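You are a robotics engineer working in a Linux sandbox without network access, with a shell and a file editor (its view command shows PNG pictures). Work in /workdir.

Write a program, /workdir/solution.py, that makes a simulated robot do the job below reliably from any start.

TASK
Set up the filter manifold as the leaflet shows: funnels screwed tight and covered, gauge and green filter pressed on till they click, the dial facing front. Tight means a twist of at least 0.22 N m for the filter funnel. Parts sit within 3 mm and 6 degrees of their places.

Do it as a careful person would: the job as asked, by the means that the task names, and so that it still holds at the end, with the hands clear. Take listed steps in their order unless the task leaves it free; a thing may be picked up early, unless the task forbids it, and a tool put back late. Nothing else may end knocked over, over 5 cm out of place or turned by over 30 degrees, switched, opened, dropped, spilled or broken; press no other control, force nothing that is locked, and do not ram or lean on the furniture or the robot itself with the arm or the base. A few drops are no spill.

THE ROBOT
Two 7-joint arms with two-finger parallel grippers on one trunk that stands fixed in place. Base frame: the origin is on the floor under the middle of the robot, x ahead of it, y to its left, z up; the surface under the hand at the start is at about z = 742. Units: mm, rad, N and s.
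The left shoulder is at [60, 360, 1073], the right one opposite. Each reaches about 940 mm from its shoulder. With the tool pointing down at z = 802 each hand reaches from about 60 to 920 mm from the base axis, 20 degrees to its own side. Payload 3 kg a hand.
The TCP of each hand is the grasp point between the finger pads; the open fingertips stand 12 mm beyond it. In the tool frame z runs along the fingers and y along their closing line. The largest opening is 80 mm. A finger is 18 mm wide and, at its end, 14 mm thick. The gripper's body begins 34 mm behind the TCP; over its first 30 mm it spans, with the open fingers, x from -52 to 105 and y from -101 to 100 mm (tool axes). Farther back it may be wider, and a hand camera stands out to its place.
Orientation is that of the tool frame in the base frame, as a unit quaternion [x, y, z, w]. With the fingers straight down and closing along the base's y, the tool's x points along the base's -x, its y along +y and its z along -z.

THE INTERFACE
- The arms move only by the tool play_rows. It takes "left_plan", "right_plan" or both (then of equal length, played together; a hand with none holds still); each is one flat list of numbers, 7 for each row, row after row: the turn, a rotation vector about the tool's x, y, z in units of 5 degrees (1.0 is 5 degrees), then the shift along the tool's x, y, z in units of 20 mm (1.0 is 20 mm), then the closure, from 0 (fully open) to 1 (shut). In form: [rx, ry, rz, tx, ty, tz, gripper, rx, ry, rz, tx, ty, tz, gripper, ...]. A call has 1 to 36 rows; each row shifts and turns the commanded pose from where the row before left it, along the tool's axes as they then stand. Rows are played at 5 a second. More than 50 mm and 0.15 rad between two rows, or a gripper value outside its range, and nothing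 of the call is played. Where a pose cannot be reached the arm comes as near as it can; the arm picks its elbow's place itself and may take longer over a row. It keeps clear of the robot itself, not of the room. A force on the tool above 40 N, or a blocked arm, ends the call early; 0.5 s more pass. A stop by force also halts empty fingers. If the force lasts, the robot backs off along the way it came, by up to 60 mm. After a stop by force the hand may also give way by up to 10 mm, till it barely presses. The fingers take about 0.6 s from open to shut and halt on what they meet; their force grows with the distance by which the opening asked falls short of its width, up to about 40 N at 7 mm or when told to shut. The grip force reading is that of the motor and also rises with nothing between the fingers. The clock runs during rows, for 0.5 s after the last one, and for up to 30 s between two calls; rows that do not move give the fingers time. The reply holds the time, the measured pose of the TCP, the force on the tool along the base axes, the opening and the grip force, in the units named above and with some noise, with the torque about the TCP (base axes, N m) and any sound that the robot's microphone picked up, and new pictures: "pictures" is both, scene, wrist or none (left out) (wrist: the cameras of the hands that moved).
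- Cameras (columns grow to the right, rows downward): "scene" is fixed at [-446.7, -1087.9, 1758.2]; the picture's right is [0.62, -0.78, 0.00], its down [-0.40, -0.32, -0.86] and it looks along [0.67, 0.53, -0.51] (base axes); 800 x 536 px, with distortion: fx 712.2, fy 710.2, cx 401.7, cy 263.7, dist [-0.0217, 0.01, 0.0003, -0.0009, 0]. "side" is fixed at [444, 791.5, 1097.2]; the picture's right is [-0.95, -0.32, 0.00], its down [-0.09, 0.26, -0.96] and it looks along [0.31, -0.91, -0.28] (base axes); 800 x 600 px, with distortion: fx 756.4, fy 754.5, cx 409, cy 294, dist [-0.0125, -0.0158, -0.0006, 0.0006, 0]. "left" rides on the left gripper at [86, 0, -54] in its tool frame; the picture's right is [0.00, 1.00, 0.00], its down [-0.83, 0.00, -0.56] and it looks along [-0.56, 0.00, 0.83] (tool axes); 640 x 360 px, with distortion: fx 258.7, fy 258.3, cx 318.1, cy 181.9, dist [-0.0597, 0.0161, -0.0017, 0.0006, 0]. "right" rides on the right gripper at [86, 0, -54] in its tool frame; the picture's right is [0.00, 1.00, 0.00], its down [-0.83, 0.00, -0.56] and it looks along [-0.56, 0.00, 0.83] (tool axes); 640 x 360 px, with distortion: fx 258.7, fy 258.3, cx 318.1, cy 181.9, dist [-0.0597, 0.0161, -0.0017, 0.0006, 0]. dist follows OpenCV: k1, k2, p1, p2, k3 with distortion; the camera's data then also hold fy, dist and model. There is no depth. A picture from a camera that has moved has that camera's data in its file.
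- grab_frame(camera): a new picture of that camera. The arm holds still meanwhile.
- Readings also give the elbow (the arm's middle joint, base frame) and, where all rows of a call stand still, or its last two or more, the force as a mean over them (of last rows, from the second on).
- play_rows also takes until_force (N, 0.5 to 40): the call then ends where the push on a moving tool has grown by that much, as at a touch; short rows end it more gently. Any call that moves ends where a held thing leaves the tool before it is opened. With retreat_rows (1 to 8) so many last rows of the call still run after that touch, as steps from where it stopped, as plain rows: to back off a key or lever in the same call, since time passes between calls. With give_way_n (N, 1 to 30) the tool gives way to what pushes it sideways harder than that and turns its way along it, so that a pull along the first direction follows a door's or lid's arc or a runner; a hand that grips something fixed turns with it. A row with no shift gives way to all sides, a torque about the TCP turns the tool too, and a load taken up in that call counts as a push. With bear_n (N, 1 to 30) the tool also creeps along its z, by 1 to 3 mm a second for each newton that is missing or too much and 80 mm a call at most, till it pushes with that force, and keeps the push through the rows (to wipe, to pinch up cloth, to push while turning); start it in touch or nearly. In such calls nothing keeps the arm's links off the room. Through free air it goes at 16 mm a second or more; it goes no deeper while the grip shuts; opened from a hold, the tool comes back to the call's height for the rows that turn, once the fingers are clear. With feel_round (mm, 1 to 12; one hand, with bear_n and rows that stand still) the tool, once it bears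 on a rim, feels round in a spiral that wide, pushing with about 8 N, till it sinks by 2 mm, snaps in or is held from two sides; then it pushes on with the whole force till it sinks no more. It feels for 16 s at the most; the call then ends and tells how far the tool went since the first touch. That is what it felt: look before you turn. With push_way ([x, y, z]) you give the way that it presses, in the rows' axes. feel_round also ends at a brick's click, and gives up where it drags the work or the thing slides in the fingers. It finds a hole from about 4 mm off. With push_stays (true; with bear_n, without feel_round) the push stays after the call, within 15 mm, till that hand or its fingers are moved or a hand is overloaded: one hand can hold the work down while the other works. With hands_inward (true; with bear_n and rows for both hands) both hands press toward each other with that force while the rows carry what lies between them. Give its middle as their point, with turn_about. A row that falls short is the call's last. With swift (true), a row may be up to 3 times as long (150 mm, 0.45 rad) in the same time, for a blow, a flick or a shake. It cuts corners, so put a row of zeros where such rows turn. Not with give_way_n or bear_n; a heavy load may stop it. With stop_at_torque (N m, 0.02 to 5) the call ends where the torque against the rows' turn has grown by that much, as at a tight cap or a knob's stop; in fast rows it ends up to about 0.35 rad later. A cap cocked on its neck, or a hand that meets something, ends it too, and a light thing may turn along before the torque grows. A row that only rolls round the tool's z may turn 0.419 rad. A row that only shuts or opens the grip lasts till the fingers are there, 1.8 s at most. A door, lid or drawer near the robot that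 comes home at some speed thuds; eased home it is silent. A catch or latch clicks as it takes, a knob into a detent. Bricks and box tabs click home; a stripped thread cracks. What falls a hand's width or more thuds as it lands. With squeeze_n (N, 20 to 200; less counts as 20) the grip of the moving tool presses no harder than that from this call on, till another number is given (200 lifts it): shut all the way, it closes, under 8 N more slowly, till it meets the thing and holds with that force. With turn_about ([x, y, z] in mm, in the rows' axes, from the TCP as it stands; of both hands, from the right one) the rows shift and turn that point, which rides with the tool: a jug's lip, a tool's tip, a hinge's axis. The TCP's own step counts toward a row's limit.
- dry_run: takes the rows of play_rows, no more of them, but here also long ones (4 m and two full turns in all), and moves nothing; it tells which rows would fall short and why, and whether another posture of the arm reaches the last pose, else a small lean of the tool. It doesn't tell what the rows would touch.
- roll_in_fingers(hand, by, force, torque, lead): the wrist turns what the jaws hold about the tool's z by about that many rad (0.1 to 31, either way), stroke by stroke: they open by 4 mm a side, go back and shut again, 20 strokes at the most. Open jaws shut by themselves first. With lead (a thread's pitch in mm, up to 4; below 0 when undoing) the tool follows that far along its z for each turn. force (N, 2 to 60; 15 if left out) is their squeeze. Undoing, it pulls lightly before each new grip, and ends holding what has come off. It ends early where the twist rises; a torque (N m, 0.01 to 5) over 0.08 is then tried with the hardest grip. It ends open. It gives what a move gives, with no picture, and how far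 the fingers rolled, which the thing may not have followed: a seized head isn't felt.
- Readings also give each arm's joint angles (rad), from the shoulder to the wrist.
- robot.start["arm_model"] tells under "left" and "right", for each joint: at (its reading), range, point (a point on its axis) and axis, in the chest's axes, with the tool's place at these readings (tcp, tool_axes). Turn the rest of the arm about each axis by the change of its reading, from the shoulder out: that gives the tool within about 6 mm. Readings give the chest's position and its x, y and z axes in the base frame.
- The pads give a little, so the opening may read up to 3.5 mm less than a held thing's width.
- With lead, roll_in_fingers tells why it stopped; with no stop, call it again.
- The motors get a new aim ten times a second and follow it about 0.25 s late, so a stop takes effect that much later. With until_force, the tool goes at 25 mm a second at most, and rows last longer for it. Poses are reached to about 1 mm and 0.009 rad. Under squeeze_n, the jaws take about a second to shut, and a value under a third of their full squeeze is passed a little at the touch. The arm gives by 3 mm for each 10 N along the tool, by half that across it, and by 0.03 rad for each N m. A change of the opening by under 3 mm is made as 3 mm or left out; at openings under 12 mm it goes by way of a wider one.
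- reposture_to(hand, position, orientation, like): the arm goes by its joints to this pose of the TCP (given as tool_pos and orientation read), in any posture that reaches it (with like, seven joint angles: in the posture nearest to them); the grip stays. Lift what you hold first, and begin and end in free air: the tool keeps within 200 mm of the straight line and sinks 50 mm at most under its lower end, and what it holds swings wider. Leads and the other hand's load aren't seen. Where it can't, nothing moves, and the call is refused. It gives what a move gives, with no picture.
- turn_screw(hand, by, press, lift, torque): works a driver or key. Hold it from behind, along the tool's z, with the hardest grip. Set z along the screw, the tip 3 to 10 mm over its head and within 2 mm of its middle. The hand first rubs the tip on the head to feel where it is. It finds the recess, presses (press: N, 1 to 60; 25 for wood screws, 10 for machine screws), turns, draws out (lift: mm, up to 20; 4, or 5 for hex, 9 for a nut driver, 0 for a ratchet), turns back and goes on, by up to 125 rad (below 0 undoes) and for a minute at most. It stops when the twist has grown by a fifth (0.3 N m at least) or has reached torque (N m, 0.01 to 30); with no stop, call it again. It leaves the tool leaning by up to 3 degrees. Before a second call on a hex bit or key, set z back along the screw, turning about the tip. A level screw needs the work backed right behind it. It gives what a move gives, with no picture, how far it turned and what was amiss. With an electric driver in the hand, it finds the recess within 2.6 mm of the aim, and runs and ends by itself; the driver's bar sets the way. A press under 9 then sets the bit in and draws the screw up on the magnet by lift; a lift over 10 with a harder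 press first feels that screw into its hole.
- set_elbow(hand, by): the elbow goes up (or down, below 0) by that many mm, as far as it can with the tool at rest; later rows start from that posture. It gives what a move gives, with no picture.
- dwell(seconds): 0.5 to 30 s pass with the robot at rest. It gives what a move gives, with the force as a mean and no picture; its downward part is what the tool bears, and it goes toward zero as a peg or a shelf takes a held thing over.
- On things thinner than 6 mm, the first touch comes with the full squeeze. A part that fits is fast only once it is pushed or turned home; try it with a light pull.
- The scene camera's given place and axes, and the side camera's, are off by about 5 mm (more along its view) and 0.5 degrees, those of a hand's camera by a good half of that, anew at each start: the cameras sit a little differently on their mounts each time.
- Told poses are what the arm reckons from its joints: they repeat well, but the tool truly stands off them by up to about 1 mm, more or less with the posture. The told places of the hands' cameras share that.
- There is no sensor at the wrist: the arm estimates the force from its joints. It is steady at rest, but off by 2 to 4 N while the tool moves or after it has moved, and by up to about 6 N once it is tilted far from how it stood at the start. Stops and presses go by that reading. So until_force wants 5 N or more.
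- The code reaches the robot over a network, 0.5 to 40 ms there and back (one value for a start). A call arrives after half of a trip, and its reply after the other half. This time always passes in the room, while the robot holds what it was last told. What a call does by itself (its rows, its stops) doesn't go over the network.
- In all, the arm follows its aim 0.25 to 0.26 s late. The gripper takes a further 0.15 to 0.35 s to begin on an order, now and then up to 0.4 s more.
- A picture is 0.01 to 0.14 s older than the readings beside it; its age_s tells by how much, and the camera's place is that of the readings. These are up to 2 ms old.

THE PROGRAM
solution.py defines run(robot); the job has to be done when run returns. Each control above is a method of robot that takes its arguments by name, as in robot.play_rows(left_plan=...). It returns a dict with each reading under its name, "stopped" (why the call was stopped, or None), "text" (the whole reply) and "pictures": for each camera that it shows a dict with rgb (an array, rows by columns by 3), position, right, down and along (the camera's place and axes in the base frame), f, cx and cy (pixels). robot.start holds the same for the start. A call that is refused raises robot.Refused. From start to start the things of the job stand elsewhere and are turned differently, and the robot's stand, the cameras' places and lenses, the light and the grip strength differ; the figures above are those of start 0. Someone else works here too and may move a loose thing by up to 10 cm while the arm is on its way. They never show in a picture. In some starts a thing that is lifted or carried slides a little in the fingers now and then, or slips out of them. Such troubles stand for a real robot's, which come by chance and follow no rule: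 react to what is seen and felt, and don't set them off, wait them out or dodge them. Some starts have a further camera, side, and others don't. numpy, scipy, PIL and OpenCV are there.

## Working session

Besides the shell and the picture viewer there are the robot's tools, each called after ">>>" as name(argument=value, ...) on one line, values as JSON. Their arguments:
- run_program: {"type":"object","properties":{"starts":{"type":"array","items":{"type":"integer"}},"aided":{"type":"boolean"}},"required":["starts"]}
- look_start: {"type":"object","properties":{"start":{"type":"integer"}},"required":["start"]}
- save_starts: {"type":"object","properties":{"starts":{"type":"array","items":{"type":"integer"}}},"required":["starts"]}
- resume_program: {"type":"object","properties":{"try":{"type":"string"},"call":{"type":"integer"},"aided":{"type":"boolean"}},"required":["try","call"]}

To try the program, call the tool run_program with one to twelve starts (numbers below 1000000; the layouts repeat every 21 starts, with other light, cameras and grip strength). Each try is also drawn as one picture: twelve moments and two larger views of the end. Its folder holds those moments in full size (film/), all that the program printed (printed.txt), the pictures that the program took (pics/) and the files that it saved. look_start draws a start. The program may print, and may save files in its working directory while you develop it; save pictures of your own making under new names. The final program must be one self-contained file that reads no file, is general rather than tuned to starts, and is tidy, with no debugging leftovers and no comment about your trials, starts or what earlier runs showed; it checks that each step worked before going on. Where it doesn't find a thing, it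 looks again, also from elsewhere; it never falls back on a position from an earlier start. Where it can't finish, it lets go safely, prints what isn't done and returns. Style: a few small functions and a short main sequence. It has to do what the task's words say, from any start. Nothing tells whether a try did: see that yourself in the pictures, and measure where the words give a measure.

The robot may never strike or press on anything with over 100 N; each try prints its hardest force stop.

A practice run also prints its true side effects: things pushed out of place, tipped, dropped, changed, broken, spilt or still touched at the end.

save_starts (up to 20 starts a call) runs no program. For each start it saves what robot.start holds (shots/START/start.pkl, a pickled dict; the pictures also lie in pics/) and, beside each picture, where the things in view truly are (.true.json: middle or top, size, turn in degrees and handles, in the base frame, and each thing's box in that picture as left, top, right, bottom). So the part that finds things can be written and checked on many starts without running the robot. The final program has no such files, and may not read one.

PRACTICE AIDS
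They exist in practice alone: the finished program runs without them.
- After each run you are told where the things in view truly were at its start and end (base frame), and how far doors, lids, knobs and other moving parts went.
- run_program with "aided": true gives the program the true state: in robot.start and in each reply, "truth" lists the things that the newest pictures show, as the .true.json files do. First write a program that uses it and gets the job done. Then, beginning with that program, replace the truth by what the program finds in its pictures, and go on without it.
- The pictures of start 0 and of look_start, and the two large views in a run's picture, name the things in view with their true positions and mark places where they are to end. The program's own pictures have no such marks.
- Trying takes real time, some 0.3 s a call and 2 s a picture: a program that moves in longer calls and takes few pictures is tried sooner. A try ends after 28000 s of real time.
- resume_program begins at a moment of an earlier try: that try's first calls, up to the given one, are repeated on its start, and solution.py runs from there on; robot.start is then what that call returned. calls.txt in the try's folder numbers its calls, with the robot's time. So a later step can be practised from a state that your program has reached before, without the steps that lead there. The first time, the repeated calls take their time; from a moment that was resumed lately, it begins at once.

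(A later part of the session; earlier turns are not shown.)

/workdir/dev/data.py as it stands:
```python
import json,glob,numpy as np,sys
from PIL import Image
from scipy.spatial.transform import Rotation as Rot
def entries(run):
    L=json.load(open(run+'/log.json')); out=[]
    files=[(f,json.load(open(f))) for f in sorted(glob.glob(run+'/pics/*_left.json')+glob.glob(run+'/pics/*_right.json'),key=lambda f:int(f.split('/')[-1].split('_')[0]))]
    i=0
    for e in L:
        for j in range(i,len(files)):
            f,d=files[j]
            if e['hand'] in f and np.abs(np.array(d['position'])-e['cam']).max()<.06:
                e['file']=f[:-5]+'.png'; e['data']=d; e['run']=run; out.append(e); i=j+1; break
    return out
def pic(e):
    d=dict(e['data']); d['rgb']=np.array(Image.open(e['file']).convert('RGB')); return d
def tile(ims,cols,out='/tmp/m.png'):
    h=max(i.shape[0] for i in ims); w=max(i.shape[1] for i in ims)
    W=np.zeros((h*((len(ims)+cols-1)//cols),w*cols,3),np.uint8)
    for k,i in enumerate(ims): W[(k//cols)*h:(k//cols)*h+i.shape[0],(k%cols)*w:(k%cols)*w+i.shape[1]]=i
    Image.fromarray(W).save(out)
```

>>> run_program(starts=[1,3,5,7,10,12], aided=true)

```text
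start 1: the program ran to its end; ended at 326 s after 166 calls; force stops 0; side effects: none; picture: runs/014_start1/film.png
truly, at the start (base frame, mm): membrane support middle [649.0, 232.0, 749.0], turned -93.0 degrees; funnel cover middle [611.0, -513.0, 749.0], turned -94.0 degrees; membrane support middle [749.0, 227.0, 749.0], turned -93.0 degrees; funnel cover middle [710.0, -520.0, 749.0], turned -94.0 degrees; membrane support middle [849.0, 221.0, 749.0], turned -93.0 degrees; funnel cover middle [810.0, -527.0, 749.0], turned -94.0 degrees; filter funnel middle [618.0, -403.0, 775.0], turned -94.0 degrees; filter funnel middle [718.0, -410.0, 775.0], turned -94.0 degrees; filter funnel middle [818.0, -417.0, 775.0], turned -94.0 degrees; vacuum gauge middle [678.0, 125.0, 768.0], turned -93.0 degrees; pump guard filter middle [808.0, 118.0, 759.0], turned -93.0 degrees; filter manifold middle [796.0, -155.0, 776.0], turned -94.0 degrees; funnel tray middle [714.0, -465.0, 738.0], turned -94.0 degrees; green plug middle [616.0, 369.0, 738.0], turned -4.0 degrees; white plug middle [651.0, 366.0, 738.0], turned -4.0 degrees; red plug middle [684.0, 364.0, 738.0], turned -4.0 degrees
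truly, at the end (base frame, mm): membrane support middle [678.0, -209.0, 744.0], turned -128.0 degrees; funnel cover middle [740.0, -375.0, 749.0], turned 4.0 degrees; membrane support middle [667.0, -32.0, 744.0], turned -68.0 degrees; funnel cover middle [759.0, -324.0, 753.0], turned 153.0 degrees; membrane support middle [688.0, -132.0, 744.0], turned -119.0 degrees; funnel cover middle [594.0, -220.0, 745.0], turned -139.0 degrees; filter funnel middle [609.0, -314.0, 766.0], turned 3.0 degrees; filter funnel middle [621.0, -432.0, 775.0], turned -93.0 degrees; filter funnel middle [689.0, -449.0, 763.0], turned -95.0 degrees; vacuum gauge middle [629.0, -123.0, 764.0], turned -91.0 degrees; pump guard filter middle [660.0, 75.0, 757.0], turned 174.0 degrees; filter manifold middle [796.0, -155.0, 776.0], turned -94.0 degrees; green plug middle [616.0, 369.0, 738.0], turned -4.0 degrees; white plug middle [651.0, 366.0, 738.0], turned -4.0 degrees; red plug middle [684.0, 364.0, 738.0], turned -4.0 degrees; yellow plug middle [715.0, 362.0, 738.0], turned -4.0 degrees
293.2 [ 807.8 -527.3  828.7] d [-2.2 -0.3 -0.1] [ 0.   0.  -0.3] F [-0.4, 0.6, 1.2] T [-0.09, 0.08, -0.08] o 39.7 0.0 
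150 near cover r t 294.6 [ 808.3 -526.8  785.8] d [-1.7  0.2 -0. ] [-0.  -0.1 -0.2] F [-1.2, 1.4, 1.2] T [-0.31, -0.05, 0.04] o 39.7 0.0 
151 at cover r t 295.9 [ 809.6 -527.2  761.5] d [-2.1  0.   0.6] [-0.  -0.1 -0.2] F [-1.3, 0.3, 1.3] T [-0.15, -0.12, 0.01] o 39.7 0.0 
152 grip cover r t 297.2 [ 809.6 -527.2  761.5] d [-2.1  0.   0.6] [-0.  -0.1 -0.2] F [-1.28, 0.25, 1.42] T [-0.13, -0.12, 0.01] o 17.0 28.9 
## inhand cover [ 2.9  0.2 12.2] 0 -94.0
153 lift cover r t 298.5 [ 809.9 -527.1  783. ] d [-1.8  0.1  0.1] [-0.  -0.1 -0.2] F [-0.2, 0.2, 1.1] T [-0.11, 0.07, -0.11] o 17.0 29.3 
154  r t 302.3 [ 610.2 -240.2  815.2] d [-1.9  0.5  0.4] [ 0.  -0.2 -0.1] F [-0.8, 0.9, 0.3] T [-0.16, 0.01, 0.1] o 17.0 29.5 
155  r t 303.8 [ 610.6 -240.1  814.7] d [-1.5  0.6 -0.1] [ 0.2 -0.1  0.1] F [0.4, 0.0, 0.3] T [-0.13, 0.04, 0.1] o 17.0 28.9 
156 jaws r t 305.7 [ 610.8 -239.9  814.4] d [-1.3  0.8 -0.4] [ 0.2 -0.1  0.1] F [0.3, -0.03, 0.55] T [-0.1, 0.03, 0.1] o 80.0 0.1 
157  r t 306.8 [ 610.5 -240.5  885. ] d [-1.6  0.2  0.2] [ 0.2 -0.1  0.1] F [1.4, -0.1, -0.5] T [-0.1, 0.18, 0.0] o 80.0 0.2 
158 find cover r t 310.3 [ 658.2 -240.3 1010.7] d [-1.8  0.4 -0.3] [ 0.2 -0.  -0.2] F [0.02, -0.04, -0.6] T [-0.1, 0.08, -0.02] o 80.0 0.0 
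## drop cover 58 -25 [-18.  21.  14.] 0
159 lying cover r t 312.0 [ 592.3 -219.3  870.7] d [-1.7  0.7 -0.3] [-0.  -0.1 -0.1] F [0.5, 0.8, 1.1] T [-0.18, 0.16, 0.08] o 80.0 0.1 
160 lying cover r t 314.2 [ 592.3 -219.2  870.7] d [-1.7  0.8 -0.3] [-0.1 -0.1 -0.1] F [1.0, -0.5, -0.6] T [0.02, 0.22, 0.03] o 80.0 0.0 
161  r t 315.3 [ 592.4 -219.4  931.4] d [-1.6  0.6  0.4] [-0.1 -0.1 -0.2] F [0.3, -0.5, -0.6] T [0.02, 0.15, -0.06] o 80.0 0.1 
162 park r t 317.3 [ 517.4 -429.7 1030.8] d [-2.6  0.3 -0.2] [ 0.3 -0.1 -0.1] F [0.9, 1.9, 1.3] T [-0.31, 0.25, 0.01] o 80.0 0.0 
163 survey l t 320.0 [ 680.   231.4 1011.9] d [0.  1.4 0.9] [0.1 0.1 0.2] F [0.8, 0.4, -1.2] T [-0.25, -0.08, -0.08] o 79.7 0.1 
164 park l t 322.3 [ 518.5  430.1 1032.5] d [-1.5  0.1  1.5] [0.1 0.1 0.3] F [0.8, -1.0, -1.6] T [-0.07, 0.03, -0.07] o 79.7 0.1 
165 survey r t 323.9 [ 677.6 -429.1 1010.4] d [-2.4  0.9 -0.6] [ 0.2 -0.  -0. ] F [1.1, 0.5, -0.2] T [-0.03, 0.19, 0.03] o 80.0 0.1 
166 survey r t 326.2 [ 678.7 -109.8 1010.8] d [-1.3  0.2 -0.2] [ 0.1 -0.1 -0.2] F [1.0, -0.4, 0.5] T [-0.19, 0.22, 0.08] o 80.0 0.0 
## found 12 [ 796. -155.  731.] -4.0

start 3: the program ran to its end; ended at 157 s after 75 calls; force stops 0; side effects: none; picture: runs/014_start3/film.png
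truly, at the start (base frame, mm): membrane support middle [631.0, 238.0, 758.0], turned -95.0 degrees; funnel cover middle [627.0, -510.0, 758.0], turned -94.0 degrees; membrane support middle [730.0, 228.0, 758.0], turned -95.0 degrees; funnel cover middle [726.0, -517.0, 758.0], turned -94.0 degrees; membrane support middle [830.0, 219.0, 758.0], turned -95.0 degrees; funnel cover middle [826.0, -524.0, 758.0], turned -94.0 degrees; filter funnel middle [635.0, -400.0, 784.0], turned -94.0 degrees; filter funnel middle [734.0, -407.0, 784.0], turned -94.0 degrees; filter funnel middle [834.0, -415.0, 784.0], turned -94.0 degrees; vacuum gauge middle [656.0, 130.0, 777.0], turned -95.0 degrees; pump guard filter middle [785.0, 118.0, 768.0], turned -95.0 degrees; green plug middle [637.0, 372.0, 747.0], turned -3.0 degrees; white plug middle [673.0, 369.0, 747.0], turned -3.0 degrees; red plug middle [705.0, 367.0, 747.0], turned -3.0 degrees; yellow plug middle [736.0, 366.0, 747.0], turned -3.0 degrees; blue plug middle [771.0, 363.0, 747.0], turned -3.0 degrees
truly, at the end (base frame, mm): 
 11.3 527.8] [  0.    5.   19.8 487.7]
61 over funnel r t 126.1 [ 734.2 -407.1  889.2] d [ 0.2 -0.1  0.2] [-0.   0.   0.1] F [-0.8, -0.8, -0.4] T [0.18, -0.05, -0.07] o 79.9 0.1 
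62 search r t 127.9 [ 673.4 -406.7 1009.5] d [-0.6  0.3  0.5] [0.1 0.  0. ] F [0.5, -2.8, -0.3] T [0.45, 0.32, 0.05] o 79.9 0.0 
## TROUBLE not found
## plan funnel right 0.6 25 [  0.5  25.   12.3 626.6] [  0.    5.   24.6 460.6]
63 over funnel r t 130.7 [ 834.3 -415.   888.6] d [ 0.3  0.  -0.4] [-0.1  0.1  0.1] F [-0.7, 0.1, 0.3] T [0.03, -0.08, -0.01] o 79.9 0.0 
64 search r t 132.5 [ 774.1 -415.3 1009. ] d [ 0.1 -0.3  0. ] [ 0.1 -0.2  0.1] F [-0.1, -0.7, -0.2] T [0.22, 0.18, -0.06] o 79.9 0.0 
## TROUBLE not found
## plan cover right 1.0 10 [  0.6  25.    9.3 484.9] [  0.3  20.   11.8 511.9]
65 over cover r t 136.3 [ 626.7 -510.1  837.2] d [-0.3 -0.1 -0.6] [-0.1 -0.   0.2] F [-0.1, -0.6, 1.1] T [0.24, 0.08, -0.11] o 40.1 0.0 
66 search r t 137.8 [ 567.  -510.2  957.2] d [ 0.  -0.2 -0.6] [-0.2  0.1  0. ] F [1.2, -0.9, -0.5] T [0.26, 0.2, -0.19] o 40.1 0.0 
## TROUBLE not found
## plan cover right 1.3 10 [  0.6  25.    9.3 579.9] [  0.6  35.   16.5 486.5]
67 over cover r t 140.8 [ 726.  -516.8  837.7] d [-0.   0.2 -0.1] [ 0.  -0.1  0.1] F [-0.4, 0.4, 0.4] T [0.06, -0.25, 0.0] o 40.1 0.0 
68 search r t 142.4 [ 665.8 -517.5  957.2] d [-0.2 -0.5 -0.6] [-0.1  0.  -0.1] F [1.3, 1.0, -0.2] T [-0.21, 0.12, 0.07] o 40.1 0.0 
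## TROUBLE not found
## plan cover right 0.9 10 [  0.6  25.    9.  677. ] [  0.3 -10.   10.2 517.4]
69 over cover r t 145.3 [ 825.6 -524.   837. ] d [-0.4 -0.  -0.8] [-0.   0.1  0.3] F [-0.2, -0.8, -0.3] T [0.2, 0.18, -0.09] o 40.1 0.0 
70 search r t 146.9 [ 766.3 -524.4  958.2] d [ 0.3 -0.4  0.4] [-0.1 -0.3  0.5] F [0.4, -1.0, 0.3] T [0.17, 0.28, 0.04] o 40.1 0.0 
## TROUBLE not found
71 park r t 149.0 [ 519.9 -430.3 1039.4] d [-0.1 -0.3 -0.6] [-0.2 -0.3 -0.1] F [0.3, -1.2, 0.1] T [0.08, 0.1, -0.03] o 40.1 0.0 
72 survey l t 151.1 [ 679.5  229.8 1021.4] d [-0.5 -0.2  1.4] [ 0.2 -0.   0.2] F [0.2, 0.1, -0.5] T [0.23, 0.0, 0.07] o 64.1 0.1 
73 park l t 153.2 [ 518.2  429.9 1041.7] d [-1.8 -0.1  1.7] [-0.2 -0.1  0.1] F [-1.3, -1.6, -0.6] T [0.31, -0.01, 0.13] o 64.1 0.0 
74 survey r t 154.9 [ 680.3 -430.  1019.5] d [ 0.3  0.  -0.5] [-0.2 -0.   0.1] F [0.0, -0.6, 0.6] T [0.35, 0.16, -0.06] o 40.1 0.1 
75 survey r t 157.0 [ 678.4 -109.8 1019.5] d [-1.6  0.2 -0.5] [-0.3 -0.   0.1] F [-0.8, 0.6, -0.8] T [-0.06, -0.05, -0.2] o 40.1 0.0 
## found 11 [ 822. -151.  740.] -3.0

start 5: the program ran to its end; ended at 325 s after 166 calls; force stops 0; side effects: none; picture: runs/014_start5/film.png
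truly, at the start (base frame, mm): membrane support middle [663.0, 263.0, 756.0], turned -90.0 degrees; funnel cover middle [643.0, -494.0, 756.0], turned -92.0 degrees; membrane support middle [763.0, 262.0, 756.0], turned -90.0 degrees; funnel cover middle [743.0, -498.0, 756.0], turned -92.0 degrees; membrane support middle [863.0, 262.0, 756.0], turned -90.0 degrees; funnel cover middle [843.0, -502.0, 756.0], turned -92.0 degrees; filter funnel middle [647.0, -384.0, 782.0], turned -92.0 degrees; filter funnel middle [747.0, -388.0, 782.0], turned -92.0 degrees; filter funnel middle [847.0, -392.0, 782.0], turned -92.0 degrees; vacuum gauge middle [698.0, 158.0, 775.0], turned -90.0 degrees; pump guard filter middle [828.0, 157.0, 766.0], turned -90.0 degrees; green plug middle [618.0, 388.0, 745.0], turned -1.0 degrees; white plug middle [653.0, 388.0, 745.0], turned -1.0 degrees; membrane tray middle [763.0, 207.0, 748.0], turned -90.0 degrees; red plug middle [686.0, 387.0, 745.0], turned -1.0 degrees; yellow plug middle [717.0, 386.0, 745.0], turned -1.0 degrees
truly, at the end (base frame, mm): membrane support middle [591.0, 58.0, 751.0], turned -56.0 degrees; funnel cover middle [670.0, -275.0, 752.0], turned -28.0 degrees; membrane support middle [809.0, 197.0, 755.0], turned 39.0 degrees; funnel cover middle [720.0, -372.0, 756.0], turned -67.0 degrees; membrane support middle [687.0, 129.0, 762.0], turned -19.0 degrees; funnel cover middle [698.0, -137.0, 752.0], turned -78.0 degrees; filter funnel middle [758.0, -290.0, 766.0], turned -86.0 degrees; filter funnel middle [631.0, -351.0, 774.0], turned -6.0 degrees; filter funnel middle [765.0, -83.0, 781.0], turned -79.0 degrees; vacuum gauge middle [771.0, -33.0, 764.0], turned 165.0 degrees; pump guard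 filter middle [620.0, -177.0, 760.0], turned -53.0 degrees; filter manifold middle [824.0, -126.0, 783.0], turned -91.0 degrees; green plug middle [618.0, 388.0, 745.0], turned -1.0 degrees; white plug middle [653.0, 388.0, 745.0], turned -1.0 degrees; red plug middle [686.0, 387.0, 745.0], turned -1.0 degrees; yellow plug middle [717.0, 386.0, 745.0], turned -1.0 degrees
] d [-1.6 -1.1 -0.1] [-0.3 -0.1  0. ] F [0.5, 0.5, 0.8] T [-0.24, 0.06, -0.14] o 39.6 0.0 
150 near cover r t 294.6 [ 841.4 -503.6  793.2] d [-1.6 -1.6  0.4] [-0.3 -0.1  0. ] F [1.3, 1.4, 0.7] T [-0.2, 0.18, -0.18] o 39.6 0.0 
151 at cover r t 296.0 [ 842.6 -502.   768. ] d [-2.  -1.6  0.5] [-0.3 -0.1  0. ] F [1.5, -1.4, -0.5] T [0.07, 0.21, -0.29] o 39.6 0.0 
152 grip cover r t 297.3 [ 842.7 -502.   768. ] d [-1.9 -1.6  0.5] [-0.3 -0.1  0. ] F [1.56, -1.3, -0.51] T [0.05, 0.21, -0.3] o 16.8 43.0 
## inhand cover [ 1.8  0.1 11.9] 0 -92.0
153 lift cover r t 298.7 [ 842.9 -501.8  789.7] d [-1.7 -1.4  0.2] [-0.3  0.   0. ] F [0.6, 1.8, -0.4] T [-0.34, 0.01, -0.46] o 16.8 43.0 
154  r t 302.6 [ 693.9 -137.1  860.5] d [-0.8 -0.7 -0.3] [ 0.1 -0.1 -0.2] F [1.0, 0.89, 1.06] T [-0.18, -0.07, -0.15] o 16.8 43.1 
155  r t 303.6 [ 694.2 -137.6  861. ] d [-0.5 -1.2  0.2] [-0.   0.3 -0.3] F [0.7, 0.8, 0.3] T [-0.24, -0.1, -0.24] o 16.8 42.9 
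156 jaws r t 305.1 [ 694.1 -137.6  861.3] d [-0.6 -1.2  0.5] [-0.1 -0.2 -0.3] F [1.13, 0.85, 0.51] T [-0.2, -0.08, -0.23] o 80.0 0.1 ['heard: thud']
157  r t 306.2 [ 693.7 -137.3  930.8] d [-1.  -0.9 -0. ] [-0.   0.1 -0.2] F [1.4, 1.5, 1.3] T [-0.45, 0.02, -0.31] o 80.0 0.0 
158 find cover r t 309.1 [ 659.6 -137.6 1017.9] d [-0.4 -1.2 -0.1] [-0.  -0.1 -0.2] F [2.19, 1.85, -0.01] T [-0.27, 0.14, -0.11] o 80.0 0.1 
## drop cover 97 5 [ 3. -1. 14.] 0
159 lying cover r t 310.9 [ 696.8 -137.7  877.8] d [-1.2 -0.7 -0.2] [-0.1  0.  -0.3] F [1.1, 1.0, 1.8] T [-0.07, 0.2, -0.06] o 80.0 0.1 
160 lying cover r t 313.1 [ 697.5 -138.1  878.5] d [-0.5 -1.1  0.5] [ 0.  -0.1 -0.2] F [0.9, 3.1, 2.2] T [-0.47, 0.12, -0.14] o 80.0 0.0 
161  r t 314.2 [ 697.  -138.1  938.1] d [-1.  -1.1  0.1] [ 0.  -0.1 -0.2] F [1.0, -0.1, 0.1] T [-0.18, 0.01, -0.22] o 80.0 0.3 
162 park r t 316.9 [ 518.3 -430.7 1038.4] d [-1.7 -0.7  0.4] [ 0.   0.  -0.2] F [0.6, -1.0, -0.4] T [-0.02, -0.02, -0.32] o 80.0 0.1 
163 survey l t 319.0 [ 678.   230.9 1019.3] d [-2.   0.9  1.3] [ 0.  -0.1  0.6] F [-2.0, -0.4, -0.5] T [0.17, -0.38, -0.33] o 79.8 0.1 
164 park l t 321.1 [ 516.   428.5 1039.9] d [-4.  -1.5  1.9] [0.1 0.3 0.3] F [-2.4, -0.8, -0.9] T [0.12, -0.4, -0.18] o 79.8 0.1 
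165 survey r t 322.8 [ 678.6 -430.7 1017.7] d [-1.4 -0.7 -0.3] [ 0.1 -0.  -0. ] F [-1.6, 2.3, 2.1] T [-0.37, -0.3, -0.3] o 80.0 0.0 
166 survey r t 325.0 [ 679.1 -110.2 1017.9] d [-0.9 -0.2 -0.1] [ 0.1 -0.  -0. ] F [0.8, 2.6, 0.0] T [-0.45, 0.03, -0.27] o 80.0 0.1 
## found 13 [ 824. -126.  738.] -1.0

start 7: the program ran to its end; ended at 340 s after 167 calls; force stops 0; side effects: vm support1 on the floor; picture: runs/014_start7/film.png
truly, at the start (base frame, mm): membrane support middle [651.0, 259.0, 753.0], turned -96.0 degrees; funnel cover middle [648.0, -498.0, 754.0], turned -93.0 degrees; membrane support middle [750.0, 248.0, 753.0], turned -96.0 degrees; funnel cover middle [748.0, -502.0, 754.0], turned -93.0 degrees; membrane support middle [849.0, 237.0, 753.0], turned -96.0 degrees; funnel cover middle [848.0, -507.0, 754.0], turned -93.0 degrees; filter funnel middle [653.0, -388.0, 779.0], turned -93.0 degrees; filter funnel middle [753.0, -392.0, 779.0], turned -93.0 degrees; filter funnel middle [853.0, -397.0, 779.0], turned -93.0 degrees; vacuum gauge middle [674.0, 151.0, 773.0], turned -96.0 degrees; pump guard filter middle [803.0, 136.0, 763.0], turned -96.0 degrees; filter manifold middle [825.0, -135.0, 780.0], turned -93.0 degrees; funnel tray middle [751.0, -447.0, 742.0], turned -93.0 degrees; green plug middle [632.0, 384.0, 743.0], turned -3.0 degrees; white plug middle [667.0, 382.0, 743.0], turned -3.0 degrees; red plug middle [700.0, 381.0, 743.0], turned -3.0 degrees
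truly, at the end (base frame, mm): membrane support middle [642.0, 224.0, 752.0], turned -62.0 degrees; funnel cover middle [639.0, -170.0, 750.0], turned 92.0 degrees; membrane support middle [374.0, -94.0, 8.0], turned 130.0 degrees; funnel cover middle [664.0, -445.0, 754.0], turned -37.0 degrees; membrane support middle [772.0, -70.0, 748.0], turned -121.0 degrees; funnel cover middle [673.0, -176.0, 766.0], turned 17.0 degrees; filter funnel middle [560.0, -271.0, 764.0], turned -166.0 degrees; filter funnel middle [668.0, -353.0, 779.0], turned -93.0 degrees; filter funnel middle [563.0, 9.0, 764.0], turned 47.0 degrees; vacuum gauge middle [708.0, -176.0, 745.0], turned -20.0 degrees; pump guard filter middle [671.0, 102.0, 761.0], turned -93.0 degrees; filter manifold middle [825.0, -135.0, 780.0], turned -93.0 degrees; green plug middle [632.0, 384.0, 743.0], turned -3.0 degrees; white plug middle [667.0, 382.0, 743.0], turned -3.0 degrees; red plug middle [700.0, 381.0, 743.0], turned -3.0 degrees; yellow plug middle [731.0, 379.0, 743.0], turned -3.0 degrees
08.4  832. ] d [-1.  -1.4 -1.2] [ 0.1  0.3 -0.1] F [1.5, 0.7, 0.4] T [0.01, 0.23, 0.11] o 40.1 0.1 
151 near cover r t 304.4 [ 846.5 -507.8  789.1] d [-1.5 -0.8 -1.1] [ 0.1  0.4 -0.1] F [1.7, 1.8, 1.4] T [-0.17, 0.31, 0.04] o 40.1 0.1 
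152 at cover r t 305.8 [ 847.8 -507.6  765.3] d [-1.7 -1.4 -0.9] [ 0.1  0.3 -0.1] F [0.1, 2.1, 0.1] T [-0.11, 0.04, -0.09] o 40.1 0.0 
153 grip cover r t 307.1 [ 847.8 -507.5  765.3] d [-1.7 -1.3 -0.9] [ 0.1  0.3 -0.1] F [0.05, 1.92, 0.03] T [-0.11, 0.03, -0.09] o 16.9 40.5 
## inhand cover [ 2.7  0.5 11. ] 0 -93.0
154 lift cover r t 308.5 [ 847.9 -507.3  787.2] d [-1.6 -1.1 -1. ] [0.1 0.3 0. ] F [1.6, 1.9, -1.7] T [-0.03, 0.1, -0.01] o 16.9 40.2 
155  r t 313.1 [ 677.3 -101.8  941.6] d [ 0.1 -0.2  0.6] [ 0.1  0.1 -0.2] F [1.35, 1.23, -0.44] T [-0.02, 0.18, 0.17] o 16.9 40.3 
156  r t 316.6 [ 677.  -101.4  880.9] d [-0.2  0.2 -0.1] [-0.1  0.1 -0.3] F [1.6, 3.5, -0.4] T [-0.23, 0.13, -0.07] o 16.9 40.2 
157 jaws r t 318.3 [ 677.  -101.4  880.8] d [-0.2  0.2 -0.2] [-0.1  0.1 -0.3] F [1.53, 3.54, -0.02] T [-0.24, 0.12, -0.06] o 79.8 0.0 ['heard: thud']
158  r t 319.5 [ 676.9 -101.9  951.9] d [-0.3 -0.3  0.9] [-0.1  0.1 -0.3] F [2.4, 5.1, 0.7] T [-0.11, 0.13, -0.1] o 79.8 0.1 
159 find cover r t 324.4 [ 660.1 -102.1 1015.6] d [ 0.1 -0.5  0.6] [ 0.3  0.3 -0.3] F [0.77, 0.3, -0.01] T [0.16, 0.07, 0.02] o 79.8 0.0 
## drop cover 120 -75 [ -4. -74.  31.] 21
160 lying cover r t 326.2 [ 672.4 -176.4  875.4] d [-0.6 -0.4  0.4] [ 0.   0.2 -0.4] F [-0.4, 2.0, 1.9] T [-0.2, -0.04, 0.03] o 79.8 0.1 
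161 lying cover r t 328.3 [ 672.9 -176.6  875.3] d [-0.1 -0.6  0.3] [ 0.1  0.3 -0.2] F [2.6, 1.3, 0.7] T [-0.06, 0.21, 0.16] o 79.8 0.1 
162  r t 329.5 [ 672.4 -176.7  934.7] d [-0.6 -0.7 -0.3] [ 0.1  0.1 -0.2] F [5.1, 0.9, -1.6] T [-0.04, 0.44, -0.11] o 79.8 0.0 
163 park r t 331.8 [ 518.5 -429.3 1035.2] d [-1.5  0.7  0.2] [ 0.3  0.2 -0.1] F [2.9, 1.4, 0.2] T [-0.2, 0.54, 0.03] o 79.8 0.0 
164 survey l t 333.9 [ 680.8  230.  1014.9] d [ 0.8  0.  -0.1] [-0.  -0.  -0.1] F [0.1, 1.1, 1.9] T [0.14, -0.01, -0.1] o 80.0 0.1 
165 park l t 336.2 [ 520.8  430.8 1034. ] d [ 0.8  0.8 -1. ] [-0.3  0.1 -0.1] F [2.5, 1.6, 0.9] T [0.12, 0.22, -0.02] o 80.0 0.1 
166 survey r t 337.7 [ 678.6 -430.5 1014. ] d [-1.4 -0.5 -1. ] [ 0.3  0.3 -0.1] F [3.3, 0.3, 0.2] T [-0.14, 0.28, -0.02] o 79.8 0.0 
167 survey r t 340.1 [ 680.4 -110.5 1015.4] d [ 0.4 -0.5  0.4] [ 0.2  0.2 -0.1] F [4.3, 0.1, 0.1] T [0.11, 0.47, -0.03] o 79.8 0.1 
## found 13 [ 825. -135.  735.] -3.0

start 10: the program ran to its end; ended at 330 s after 170 calls; force stops 0; side effects: none; picture: runs/014_start10/film.png
truly, at the start (base frame, mm): membrane support middle [663.0, 245.0, 752.0], turned -97.0 degrees; funnel cover middle [597.0, -506.0, 752.0], turned -96.0 degrees; membrane support middle [763.0, 233.0, 752.0], turned -97.0 degrees; funnel cover middle [696.0, -517.0, 752.0], turned -96.0 degrees; membrane support middle [862.0, 220.0, 752.0], turned -97.0 degrees; funnel cover middle [796.0, -528.0, 752.0], turned -96.0 degrees; filter funnel middle [609.0, -397.0, 778.0], turned -96.0 degrees; filter funnel middle [709.0, -408.0, 778.0], turned -96.0 degrees; filter funnel middle [808.0, -419.0, 778.0], turned -96.0 degrees; vacuum gauge middle [685.0, 137.0, 771.0], turned -97.0 degrees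; pump guard filter middle [814.0, 120.0, 762.0], turned -97.0 degrees; green plug middle [633.0, 373.0, 741.0], turned -5.0 degrees; white plug middle [669.0, 369.0, 741.0], turned -5.0 degrees; red plug middle [701.0, 366.0, 741.0], turned -5.0 degrees; yellow plug middle [732.0, 364.0, 741.0], turned -5.0 degrees; funnel tray middle [703.0, -463.0, 741.0], turned -96.0 degrees
truly, at the end (base frame, mm): membrane support middle [620.0, -161.0, 747.0], turned -108.0 degrees; funnel cover middle [708.0, -391.0, 752.0], turned 9.0 degrees; membrane support middle [683.0, 21.0, 747.0], turned 9.0 degrees; funnel cover middle [609.0, -295.0, 748.0], turned -82.0 degrees; membrane support middle [620.0, -55.0, 747.0], turned -105.0 degrees; funnel cover middle [669.0, -251.0, 748.0], turned -62.0 degrees; filter funnel middle [561.0, -235.0, 774.0], turned -117.0 degrees; filter funnel middle [582.0, -365.0, 778.0], turned -90.0 degrees; filter funnel middle [703.0, -116.0, 763.0], turned -24.0 degrees; vacuum gauge middle [600.0, -101.0, 753.0], turned 14.0 degrees; pump guard filter middle [678.0, 91.0, 759.0], turned -129.0 degrees; filter manifold middle [803.0, -155.0, 779.0], turned -95.0 degrees; green plug middle [633.0, 373.0, 741.0], turned -5.0 degrees; white plug middle [669.0, 369.0, 741.0], turned -5.0 degrees; red plug middle [701.0, 366.0, 741.0], turned -5.0 degrees; yellow plug middle [732.0, 364.0, 741.0], turned -5.0 degrees
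[-0.3  0.   0.1] [-0.1 -0.2 -0.1] F [-0.3, -0.1, 1.2] T [-0.01, -0.11, -0.14] o 39.6 0.0 
154 near cover r t 298.6 [ 795.9 -527.9  788.6] d [-0.1  0.1 -0.2] [-0.1 -0.2 -0.1] F [-0.6, 1.2, 1.0] T [-0.3, -0.15, -0.08] o 39.6 0.0 
155 at cover r t 299.9 [ 796.1 -528.   763.9] d [ 0.   0.1 -0.2] [-0.1 -0.2 -0.1] F [0.4, 0.0, 2.1] T [-0.08, -0.01, 0.02] o 39.6 0.1 
156 grip cover r t 301.4 [ 796.1 -528.   764. ] d [ 0.   0.1 -0.1] [-0.1 -0.2 -0.1] F [0.35, 0.05, 2.13] T [-0.08, -0.03, 0.0] o 16.9 38.5 
## inhand cover [ 2.2  0.  11.8] 0 -96.0
157 lift cover r t 302.8 [ 796.1 -527.1  785.7] d [ 0.   1.  -0.4] [-0.1 -0.2 -0.1] F [1.0, 0.2, -0.7] T [-0.13, -0.02, -0.27] o 16.9 39.0 
158  r t 306.1 [ 709.  -226.5  877.3] d [-1.   0.5  0.2] [ 0.2 -0.1 -0.2] F [0.53, 0.38, -0.6] T [-0.07, -0.04, -0.18] o 16.9 38.9 
159  r t 307.6 [ 709.2 -227.   877.3] d [-0.8 -0.   0.2] [ 0.1 -0.4 -0.1] F [-0.7, 1.1, 0.3] T [-0.23, -0.07, -0.13] o 16.9 38.9 
160 jaws r t 309.3 [ 709.2 -227.   877.5] d [-0.8 -0.   0.4] [0.1 0.  0. ] F [-0.35, 1.0, 1.45] T [-0.24, -0.03, -0.12] o 79.6 0.1 ['heard: thud']
161  r t 310.4 [ 708.6 -227.1  947.6] d [-1.4 -0.1  0.5] [0.1 0.  0. ] F [-1.3, 0.8, 0.4] T [-0.18, -0.15, -0.25] o 79.6 0.2 
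162 find cover r t 313.3 [ 659.1 -227.2 1013.8] d [-0.9 -0.2 -0.2] [ 0.1 -0.2 -0.1] F [0.43, 1.14, 0.22] T [-0.28, -0.09, -0.3] o 79.6 0.0 
## drop cover 117 -25 [-41. -24.  14.] 0
163 lying cover r t 315.1 [ 668.6 -251.   873.6] d [-0.4 -0.  -0.4] [ 0.1 -0.1  0.1] F [0.2, 0.3, 0.7] T [-0.19, 0.02, -0.11] o 79.6 0.0 
164 lying cover r t 317.2 [ 668.3 -250.8  874.2] d [-0.7  0.2  0.2] [-0.1 -0.  -0.1] F [-0.3, 0.5, 0.6] T [-0.14, -0.1, -0.09] o 79.6 0.1 
165  r t 318.4 [ 668.  -251.   933.8] d [-1.  -0.  -0.2] [-0.1 -0.  -0.1] F [0.7, 0.7, 1.1] T [-0.09, 0.0, -0.19] o 79.6 0.1 
166 park r t 320.5 [ 518.9 -430.4 1033.5] d [-1.1 -0.4 -0.5] [ 0.2  0.1 -0. ] F [0.3, 0.3, 2.4] T [0.01, 0.02, -0.07] o 79.6 0.0 
167 survey l t 323.2 [ 679.   230.3 1014.9] d [-1.   0.3  0.9] [-0.   0.3 -0. ] F [1.5, -1.6, 0.4] T [0.1, 0.33, -0.25] o 80.0 0.1 
168 park l t 326.0 [ 518.8  428.9 1036.3] d [-1.2 -1.1  2.3] [0.1 0.  0.2] F [-0.4, -0.4, 2.0] T [0.12, 0.01, -0.1] o 80.0 0.0 
169 survey r t 327.7 [ 680.  -429.7 1013.8] d [ 0.   0.3 -0.2] [ 0.2 -0.2  0.2] F [-1.2, -0.3, 1.6] T [0.03, -0.15, -0.12] o 79.6 0.0 
170 survey r t 330.0 [ 678.6 -109.8 1014.6] d [-1.4  0.2  0.6] [-0.1 -0.1  0.1] F [-1.8, -0.2, 1.5] T [0.03, -0.32, -0.22] o 79.6 0.1 
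## found 11 [ 803. -155.  734.] -5.0

start 12: the program ran to its end; ended at 326 s after 166 calls; force stops 0; side effects: none; picture: runs/014_start12/film.png
truly, at the start (base frame, mm): membrane support middle [634.0, 321.0, 761.0], turned -92.0 degrees; funnel cover middle [659.0, -435.0, 762.0], turned -88.0 degrees; membrane support middle [734.0, 318.0, 761.0], turned -92.0 degrees; funnel cover middle [759.0, -432.0, 762.0], turned -88.0 degrees; membrane support middle [834.0, 314.0, 761.0], turned -92.0 degrees; funnel cover middle [859.0, -429.0, 762.0], turned -88.0 degrees; filter funnel middle [656.0, -325.0, 787.0], turned -88.0 degrees; filter funnel middle [756.0, -322.0, 787.0], turned -88.0 degrees; filter funnel middle [856.0, -319.0, 787.0], turned -88.0 degrees; vacuum gauge middle [665.0, 215.0, 781.0], turned -92.0 degrees; pump guard filter middle [795.0, 211.0, 771.0], turned -92.0 degrees; green plug middle [578.0, 443.0, 751.0], turned 2.0 degrees; white plug middle [614.0, 444.0, 751.0], turned 2.0 degrees; membrane tray middle [732.0, 263.0, 754.0], turned -92.0 degrees; filter manifold middle [809.0, -61.0, 788.0], turned -88.0 degrees; red plug middle [647.0, 445.0, 751.0], turned 2.0 degrees
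truly, at the end (base frame, mm): membrane support middle [596.0, 206.0, 761.0], turned -69.0 degrees; funnel cover middle [617.0, -186.0, 758.0], turned 4.0 degrees; membrane support middle [712.0, 219.0, 761.0], turned 142.0 degrees; funnel cover middle [651.0, -110.0, 758.0], turned -5.0 degrees; membrane support middle [523.0, 113.0, 756.0], turned -93.0 degrees; funnel cover middle [648.0, -335.0, 762.0], turned -113.0 degrees; filter funnel middle [706.0, -70.0, 772.0], turned 122.0 degrees; filter funnel middle [646.0, -286.0, 792.0], turned -80.0 degrees; filter funnel middle [725.0, -182.0, 772.0], turned 11.0 degrees; vacuum gauge middle [666.0, -25.0, 753.0], turned -171.0 degrees; pump guard filter middle [769.0, 95.0, 763.0], turned -111.0 degrees; filter manifold middle [809.0, -61.0, 788.0], turned -88.0 degrees; green plug middle [578.0, 443.0, 751.0], turned 2.0 degrees; white plug middle [614.0, 444.0, 751.0], turned 2.0 degrees; red plug middle [647.0, 445.0, 751.0], turned 2.0 degrees; yellow plug middle [677.0, 446.0, 751.0], turned 2.0 degrees
  841.7] d [-2.4 -2.1  0.5] [-0.2  0.1 -0. ] F [1.4, 0.8, 0.0] T [-0.2, -0.1, 0.15] o 40.0 0.0 
150 near cover r t 296.9 [ 856.6 -430.5  799.3] d [-2.4 -1.5  1.1] [-0.2  0.1 -0. ] F [0.2, -0.4, 1.8] T [-0.05, -0.19, 0.16] o 40.0 0.0 
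151 at cover r t 298.3 [ 859.  -429.   772.7] d [-2.4 -1.5  0.7] [-0.2  0.1 -0. ] F [0.7, -0.3, 1.0] T [-0.14, -0.07, 0.07] o 40.0 0.1 
152 grip cover r t 299.6 [ 859.  -428.9  772.7] d [-2.4 -1.4  0.7] [-0.2  0.1 -0. ] F [0.57, -0.21, 1.16] T [-0.13, -0.08, 0.07] o 16.9 31.1 
## inhand cover [ 2.8 -0.1 10.3] 0 -88.0
153 lift cover r t 301.0 [ 858.9 -429.5  794.8] d [-2.5 -2.   0.8] [-0.2  0.1 -0. ] F [0.4, -1.0, -0.3] T [0.03, -0.27, 0.04] o 16.9 31.2 
154  r t 303.5 [ 692.3 -355.3  844. ] d [-2.4 -1.6  0.8] [-0.1  0.3 -0.1] F [-0.35, 0.42, 0.7] T [-0.2, -0.03, 0.03] o 16.9 31.3 
155  r t 305.0 [ 692.2 -354.9  844.5] d [-2.5 -1.2  1.3] [-0.1 -0.1 -0. ] F [-1.0, 1.3, -0.1] T [-0.27, -0.08, -0.01] o 16.9 30.9 
156 jaws r t 306.8 [ 692.2 -354.9  844.3] d [-2.5 -1.2  1.1] [-0.1 -0.1 -0. ] F [-0.87, 1.13, 0.19] T [-0.24, -0.06, -0.02] o 79.9 0.0 
157  r t 307.9 [ 692.4 -354.6  913.9] d [-2.3 -0.9  0.7] [-0.1 -0.1 -0. ] F [-0.7, 2.3, 1.1] T [-0.39, -0.14, 0.2] o 79.9 0.0 
158 find cover r t 310.8 [ 658.1 -354.3 1023.8] d [-1.9 -0.6  0.8] [-0.2 -0.2  0.1] F [0.31, -0.38, 0.78] T [-0.2, -0.03, 0.01] o 79.9 0.1 
## drop cover 74 -25 [-47.  19.  19.] 0
159 lying cover r t 312.6 [ 645.7 -336.4  883.8] d [-2.3 -1.4  0.8] [-0.2  0.2 -0. ] F [-0.6, -0.3, 1.6] T [-0.2, -0.25, 0.14] o 79.9 0.1 
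160 lying cover r t 314.7 [ 646.  -336.4  883.8] d [-2.  -1.4  0.8] [-0.3  0.1 -0.1] F [1.3, 0.7, 0.4] T [-0.41, -0.09, 0.19] o 79.9 0.0 
161  r t 315.9 [ 645.5 -335.6  943.4] d [-2.5 -0.6  0.4] [-0.3  0.1 -0.2] F [0.8, -0.4, 1.3] T [-0.14, -0.21, 0.06] o 79.9 0.1 
162 park r t 317.6 [ 517.1 -429.9 1043.7] d [-2.9  0.1  0.7] [-0.2 -0.2 -0.2] F [0.1, 0.2, -0.3] T [-0.11, -0.14, 0.07] o 79.9 0.0 
163 survey l t 319.6 [ 679.9  230.3 1022.6] d [-0.1  0.3 -0.4] [ 0.1 -0.1  0.3] F [-1.5, -2.1, 0.8] T [0.17, -0.1, 0.12] o 79.9 0.1 
164 park l t 321.7 [ 518.5  430.2 1042.7] d [-1.5  0.2 -0.3] [-0.  -0.1  0.1] F [-0.7, -2.1, 0.9] T [0.18, -0.07, 0.24] o 79.9 0.0 
165 survey r t 323.4 [ 677.7 -430.7 1024.1] d [-2.3 -0.7  1.1] [-0.2 -0.  -0.1] F [1.7, -0.9, -0.2] T [-0.04, 0.12, -0.08] o 79.9 0.0 
166 survey r t 325.7 [ 678.  -110.4 1023.2] d [-2.  -0.4  0.2] [-0.2 -0.1 -0.1] F [1.3, 1.2, 1.6] T [-0.37, -0.03, -0.01] o 79.9 0.1 
## found 12 [809. -61. 743.] 2.0
```

```bash
cd /workdir; for r in runs/014*; do echo == $r; grep '##' $r/printed.txt | grep -v 'inhand\|plan' | cut -c4-110 | tr -s ' '| tr '\n' ';'; echo; grep 'left the tool' $r/printed.txt | cut -c1-80; done; grep -A1 flip runs/014_start1/printed.txt | cut -c1-250
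```

```text
== runs/014_start1
found 11 [ 796. -155. 731.] -4.0;drop gauge 51 9 [ 8. -0. 33.] 0;drop filter 82 -10 [-44. 17. 26.] 56;drop support 113 0 [ 7. -7. 13.] 49;drop support 72 8 [-16. -6. 13.] 49;drop support 122 14 [-8. 4. 13.] 49;drop funnel 120 -50 [-10. 14. 36.] 100;drop funnel 102 -25 [-37. -1. 44.] 0;drop funnel 89 5 [-29. 6. 44.] 0;drop cover 120 -75 [ 53. -72. 23.] 13;drop cover 120 -75 [58. -7. 22.] 22;drop cover 58 -25 [-18. 21. 14.] 0;found 12 [ 796. -155. 731.] -4.0;
== runs/014_start10
found 11 [ 803. -155. 734.] -5.0;drop gauge 105 14 [-49. 21. 19.] 74;drop filter 98 0 [-9. 22. 25.] 57;drop support 96 -13 [-61. 23. 13.] 180;drop support 121 -7 [-36. 133. 13.] 49;drop support 47 -12 [-73. 18. 13.] 180;drop funnel 111 5 [-141. 25. 40.] 180;LATE MOVE;MOVED funnel [-84. -10. 0.] {'name': 'filter funnel', 'centre': [625.0, -418.0, 778.0], 'size': [58.0, 58;drop funnel 75 -25 [-33. 0. 44.] 0;drop funnel 41 -25 [ -7. 136. 29.] 86;drop cover 120 -75 [ 8. -92. 18.] 0;drop cover 38 -25 [-18. -3. 14.] 0;drop cover 117 -25 [-41. -24. 14.] 0;found 11 [ 803. -155. 734.] -5.0;
== runs/014_start12
found 11 [809. -61. 743.] 2.0;drop gauge 67 -9 [-51. 9. 10.] 90;drop filter 84 12 [ 62. -12. 20.] 136;drop support 78 9 [-25. -10. 18.] 49;drop support 60 15 [22. 12. 18.] 49;drop support 114 -6 [-66. 111. 18.] 49;drop funnel 121 5 [ 22. 124. 29.] 86;drop funnel 48 5 [ 10. -14. 50.] 18;drop funnel 120 -50 [10. 27. 29.] 86;drop cover 120 -75 [ 3. -44. 15.] 0;drop cover 55 5 [11. -7. 15.] 0;drop cover 74 -25 [-47. 19. 19.] 0;found 12 [809. -61. 743.] 2.0;
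== runs/014_start3
found 11 [ 822. -151. 740.] -3.0;drop gauge 44 10 [ 8. -1. 33.] 0;drop filter 54 6 [ 60. -36. 20.] 136;drop support 32 -6 None None;TROUBLE not found;TROUBLE not found;TROUBLE not found;TROUBLE not found;TROUBLE not found;TROUBLE not found;TROUBLE not found;TROUBLE not found;found 11 [ 822. -151. 740.] -3.0;
== runs/014_start5
found 11 [ 824. -126. 738.] -1.0;drop gauge 89 2 [158. -63. 26.] 112;drop filter 79 14 [ -0. -25. 22.] 56;drop support 28 -11 [-19. -21. 13.] 49;drop support 118 4 [ -62. -115. 13.] 49;drop support 56 1 [-11. -25. 24.] 90;drop funnel 93 5 [59. -4. 29.] 86;drop funnel 120 -50 [-5. -4. 36.] 79;drop funnel 33 5 [49. 17. 43.] 58;drop cover 120 -75 [ 31. -12. 14.] 0;drop cover 39 5 [ 1. -1. 18.] 0;drop cover 97 5 [ 3. -1. 14.] 0;found 13 [ 824. -126. 738.] -1.0;
== runs/014_start7
found 11 [ 825. -135. 735.] -3.0;drop gauge 80 9 [-14. -48. 10.] 90;drop filter 87 -12 [-19. 24. 26.] 57;drop support 68 2 [ 3. 270. 17.] 49;drop support 69 -10 [-22. 7. 13.] 49;drop support 49 3 [ 64. -54. 13.] 180;drop funnel 120 -50 [-2. -1. 29.] 86;drop funnel 91 -25 [-37. -0. 44.] 0;drop funnel 120 -50 [-74. 110. 29.] 86;drop cover 120 -75 [ 25. -45. 15.] 0;drop cover 120 -75 [-32. -37. 19.] 0;drop cover 120 -75 [ -4. -74. 31.] 21;found 13 [ 825. -135. 735.] -3.0;
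49  l t 96.5 [649.8 214.3 828.9] d [ 10.4 260.7  -0.7] [ 0.1 -0.  13. ] F [-0.3,
7 flip l t 17.6 [620.3 -55.6 921.1] d [ 0.3 -0.6  0.1] [ 0.   0.1 -0. ] F [0.6, 3.6, 3.8] T [0.17, -0.22, -0.12] o 40.0 0.1 
[0.136, 0.723, 0.291, 1.827, 1.77, 1.216, -3.382]
8 flip r t 21.5 [ 620.5 -195.   920.9] d [ 0.5 -0.  -0.1] [-0.2 -0.   0. ] F [0.1, 0.5, 3.4] T [-0.52, 0.08, -0.01] o 56.0 0.1 
[0.003, 0.613, -0.094, 1.991, 1.534, 1.651, -1.82]
9 flip l t 23.6 [ 620.2 -125.4  920.8] d [ 0.2 -0.4 -0.2] [ 0.1  0.1 -0.1] F [0.4, 1.9, 5.6] T [0.28, -0.26, -0.18] o 40.0 0.1 
10 flip r t 25.2 [ 619.9 -155.5  921.3] d [-0.1 -0.5  0.3] [-0.3 -0.  -0. ] F [-0.1, 0.9, 4.2] T [-0.49, -0.04, -0.18] o 56.0 0.0 
11 flip r t 26.5 [ 620.3 -135.2  921.3] d [ 0.3 -0.2  0.3] [-0.3 -0.  -0. ] F [-0.5, 0.3, 2.2] T [-0.44, 0.03, -0.13] o 56.0 0.1 
12 flip r t 27.4 [ 619.9 -125.9  921.5] d [-0.1 -0.9  0.5] [-0.3 -0.  -0. ] F [0.9, 1.2, 3.1] T [-0.41, 0.02, -0.01] o 56.0 0.0 
13 flip r t 28.3 [ 619.8 -115.9  921.4] d [-0.2 -0.9  0.4] [-0.3 -0.  -0. ] F [1.6, -0.5, 2.4] T [-0.39, -0.05, 0.13] o 56.0 0.1 
14  r t 29.6 [ 620.5 -196.   921.8] d [ 0.5 -1.   0.8] [-0.3 -0.  -0. ] F [0.2, 0.6, 2.8] T [-0.38, 0.21, -0.01] o 56.0 0.1 
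15 flip r t 33.6 [ 520.4 -430.7 1031.3] d [ 0.4 -0.7  0.3] [-0.1 -0.2  0. ] F [0.0, 1.7, -0.3] T [-0.25, 0.12, -0.1] o 56.0 0.1 
[0.007, -0.201, -0.157, 2.403, -0.04, 0.932, -0.122]
--
17 flip l t 40.2 [ 520.4  429.7 1031.3] d [ 0.4 -0.3  0.3] [ 0.2 -0.1  0.1] F [2.3, -1.1, -0.5] T [-0.13, 0.07, 0.1] o 40.0 0.1 
[-0.058, -0.199, -0.091, 2.402, -0.026, 0.935, -0.129]
```

```bash
cd /workdir && grep -A8 'left the tool' runs/014_start3/printed.txt | cut -c1-300; cat > /tmp/a.py <<'E'
import sys; sys.path.insert(0,'dev')
from data import *
E=entries('runs/014_start3')
ims=[pic(e)['rgb'][::-1,::-1] for e in E if e['tag']=='find support']+[pic(e)['rgb'][::-1,::-1] for e in E[-3::2]]
for r in (5,10,12):
    E=entries('runs/014_start%d'%r)
    ims+=[pic(E[-1])['rgb'][::-1,::-1]]+[pic([e for e in E if e['tag']=='lying '+k][0])['rgb'][::-1,::-1] for k in (('support','funnel') if r!=12 else ('gauge','filter'))]
tile(ims,3)
E
python3 /tmp/a.py
```

```text
(no output)
```

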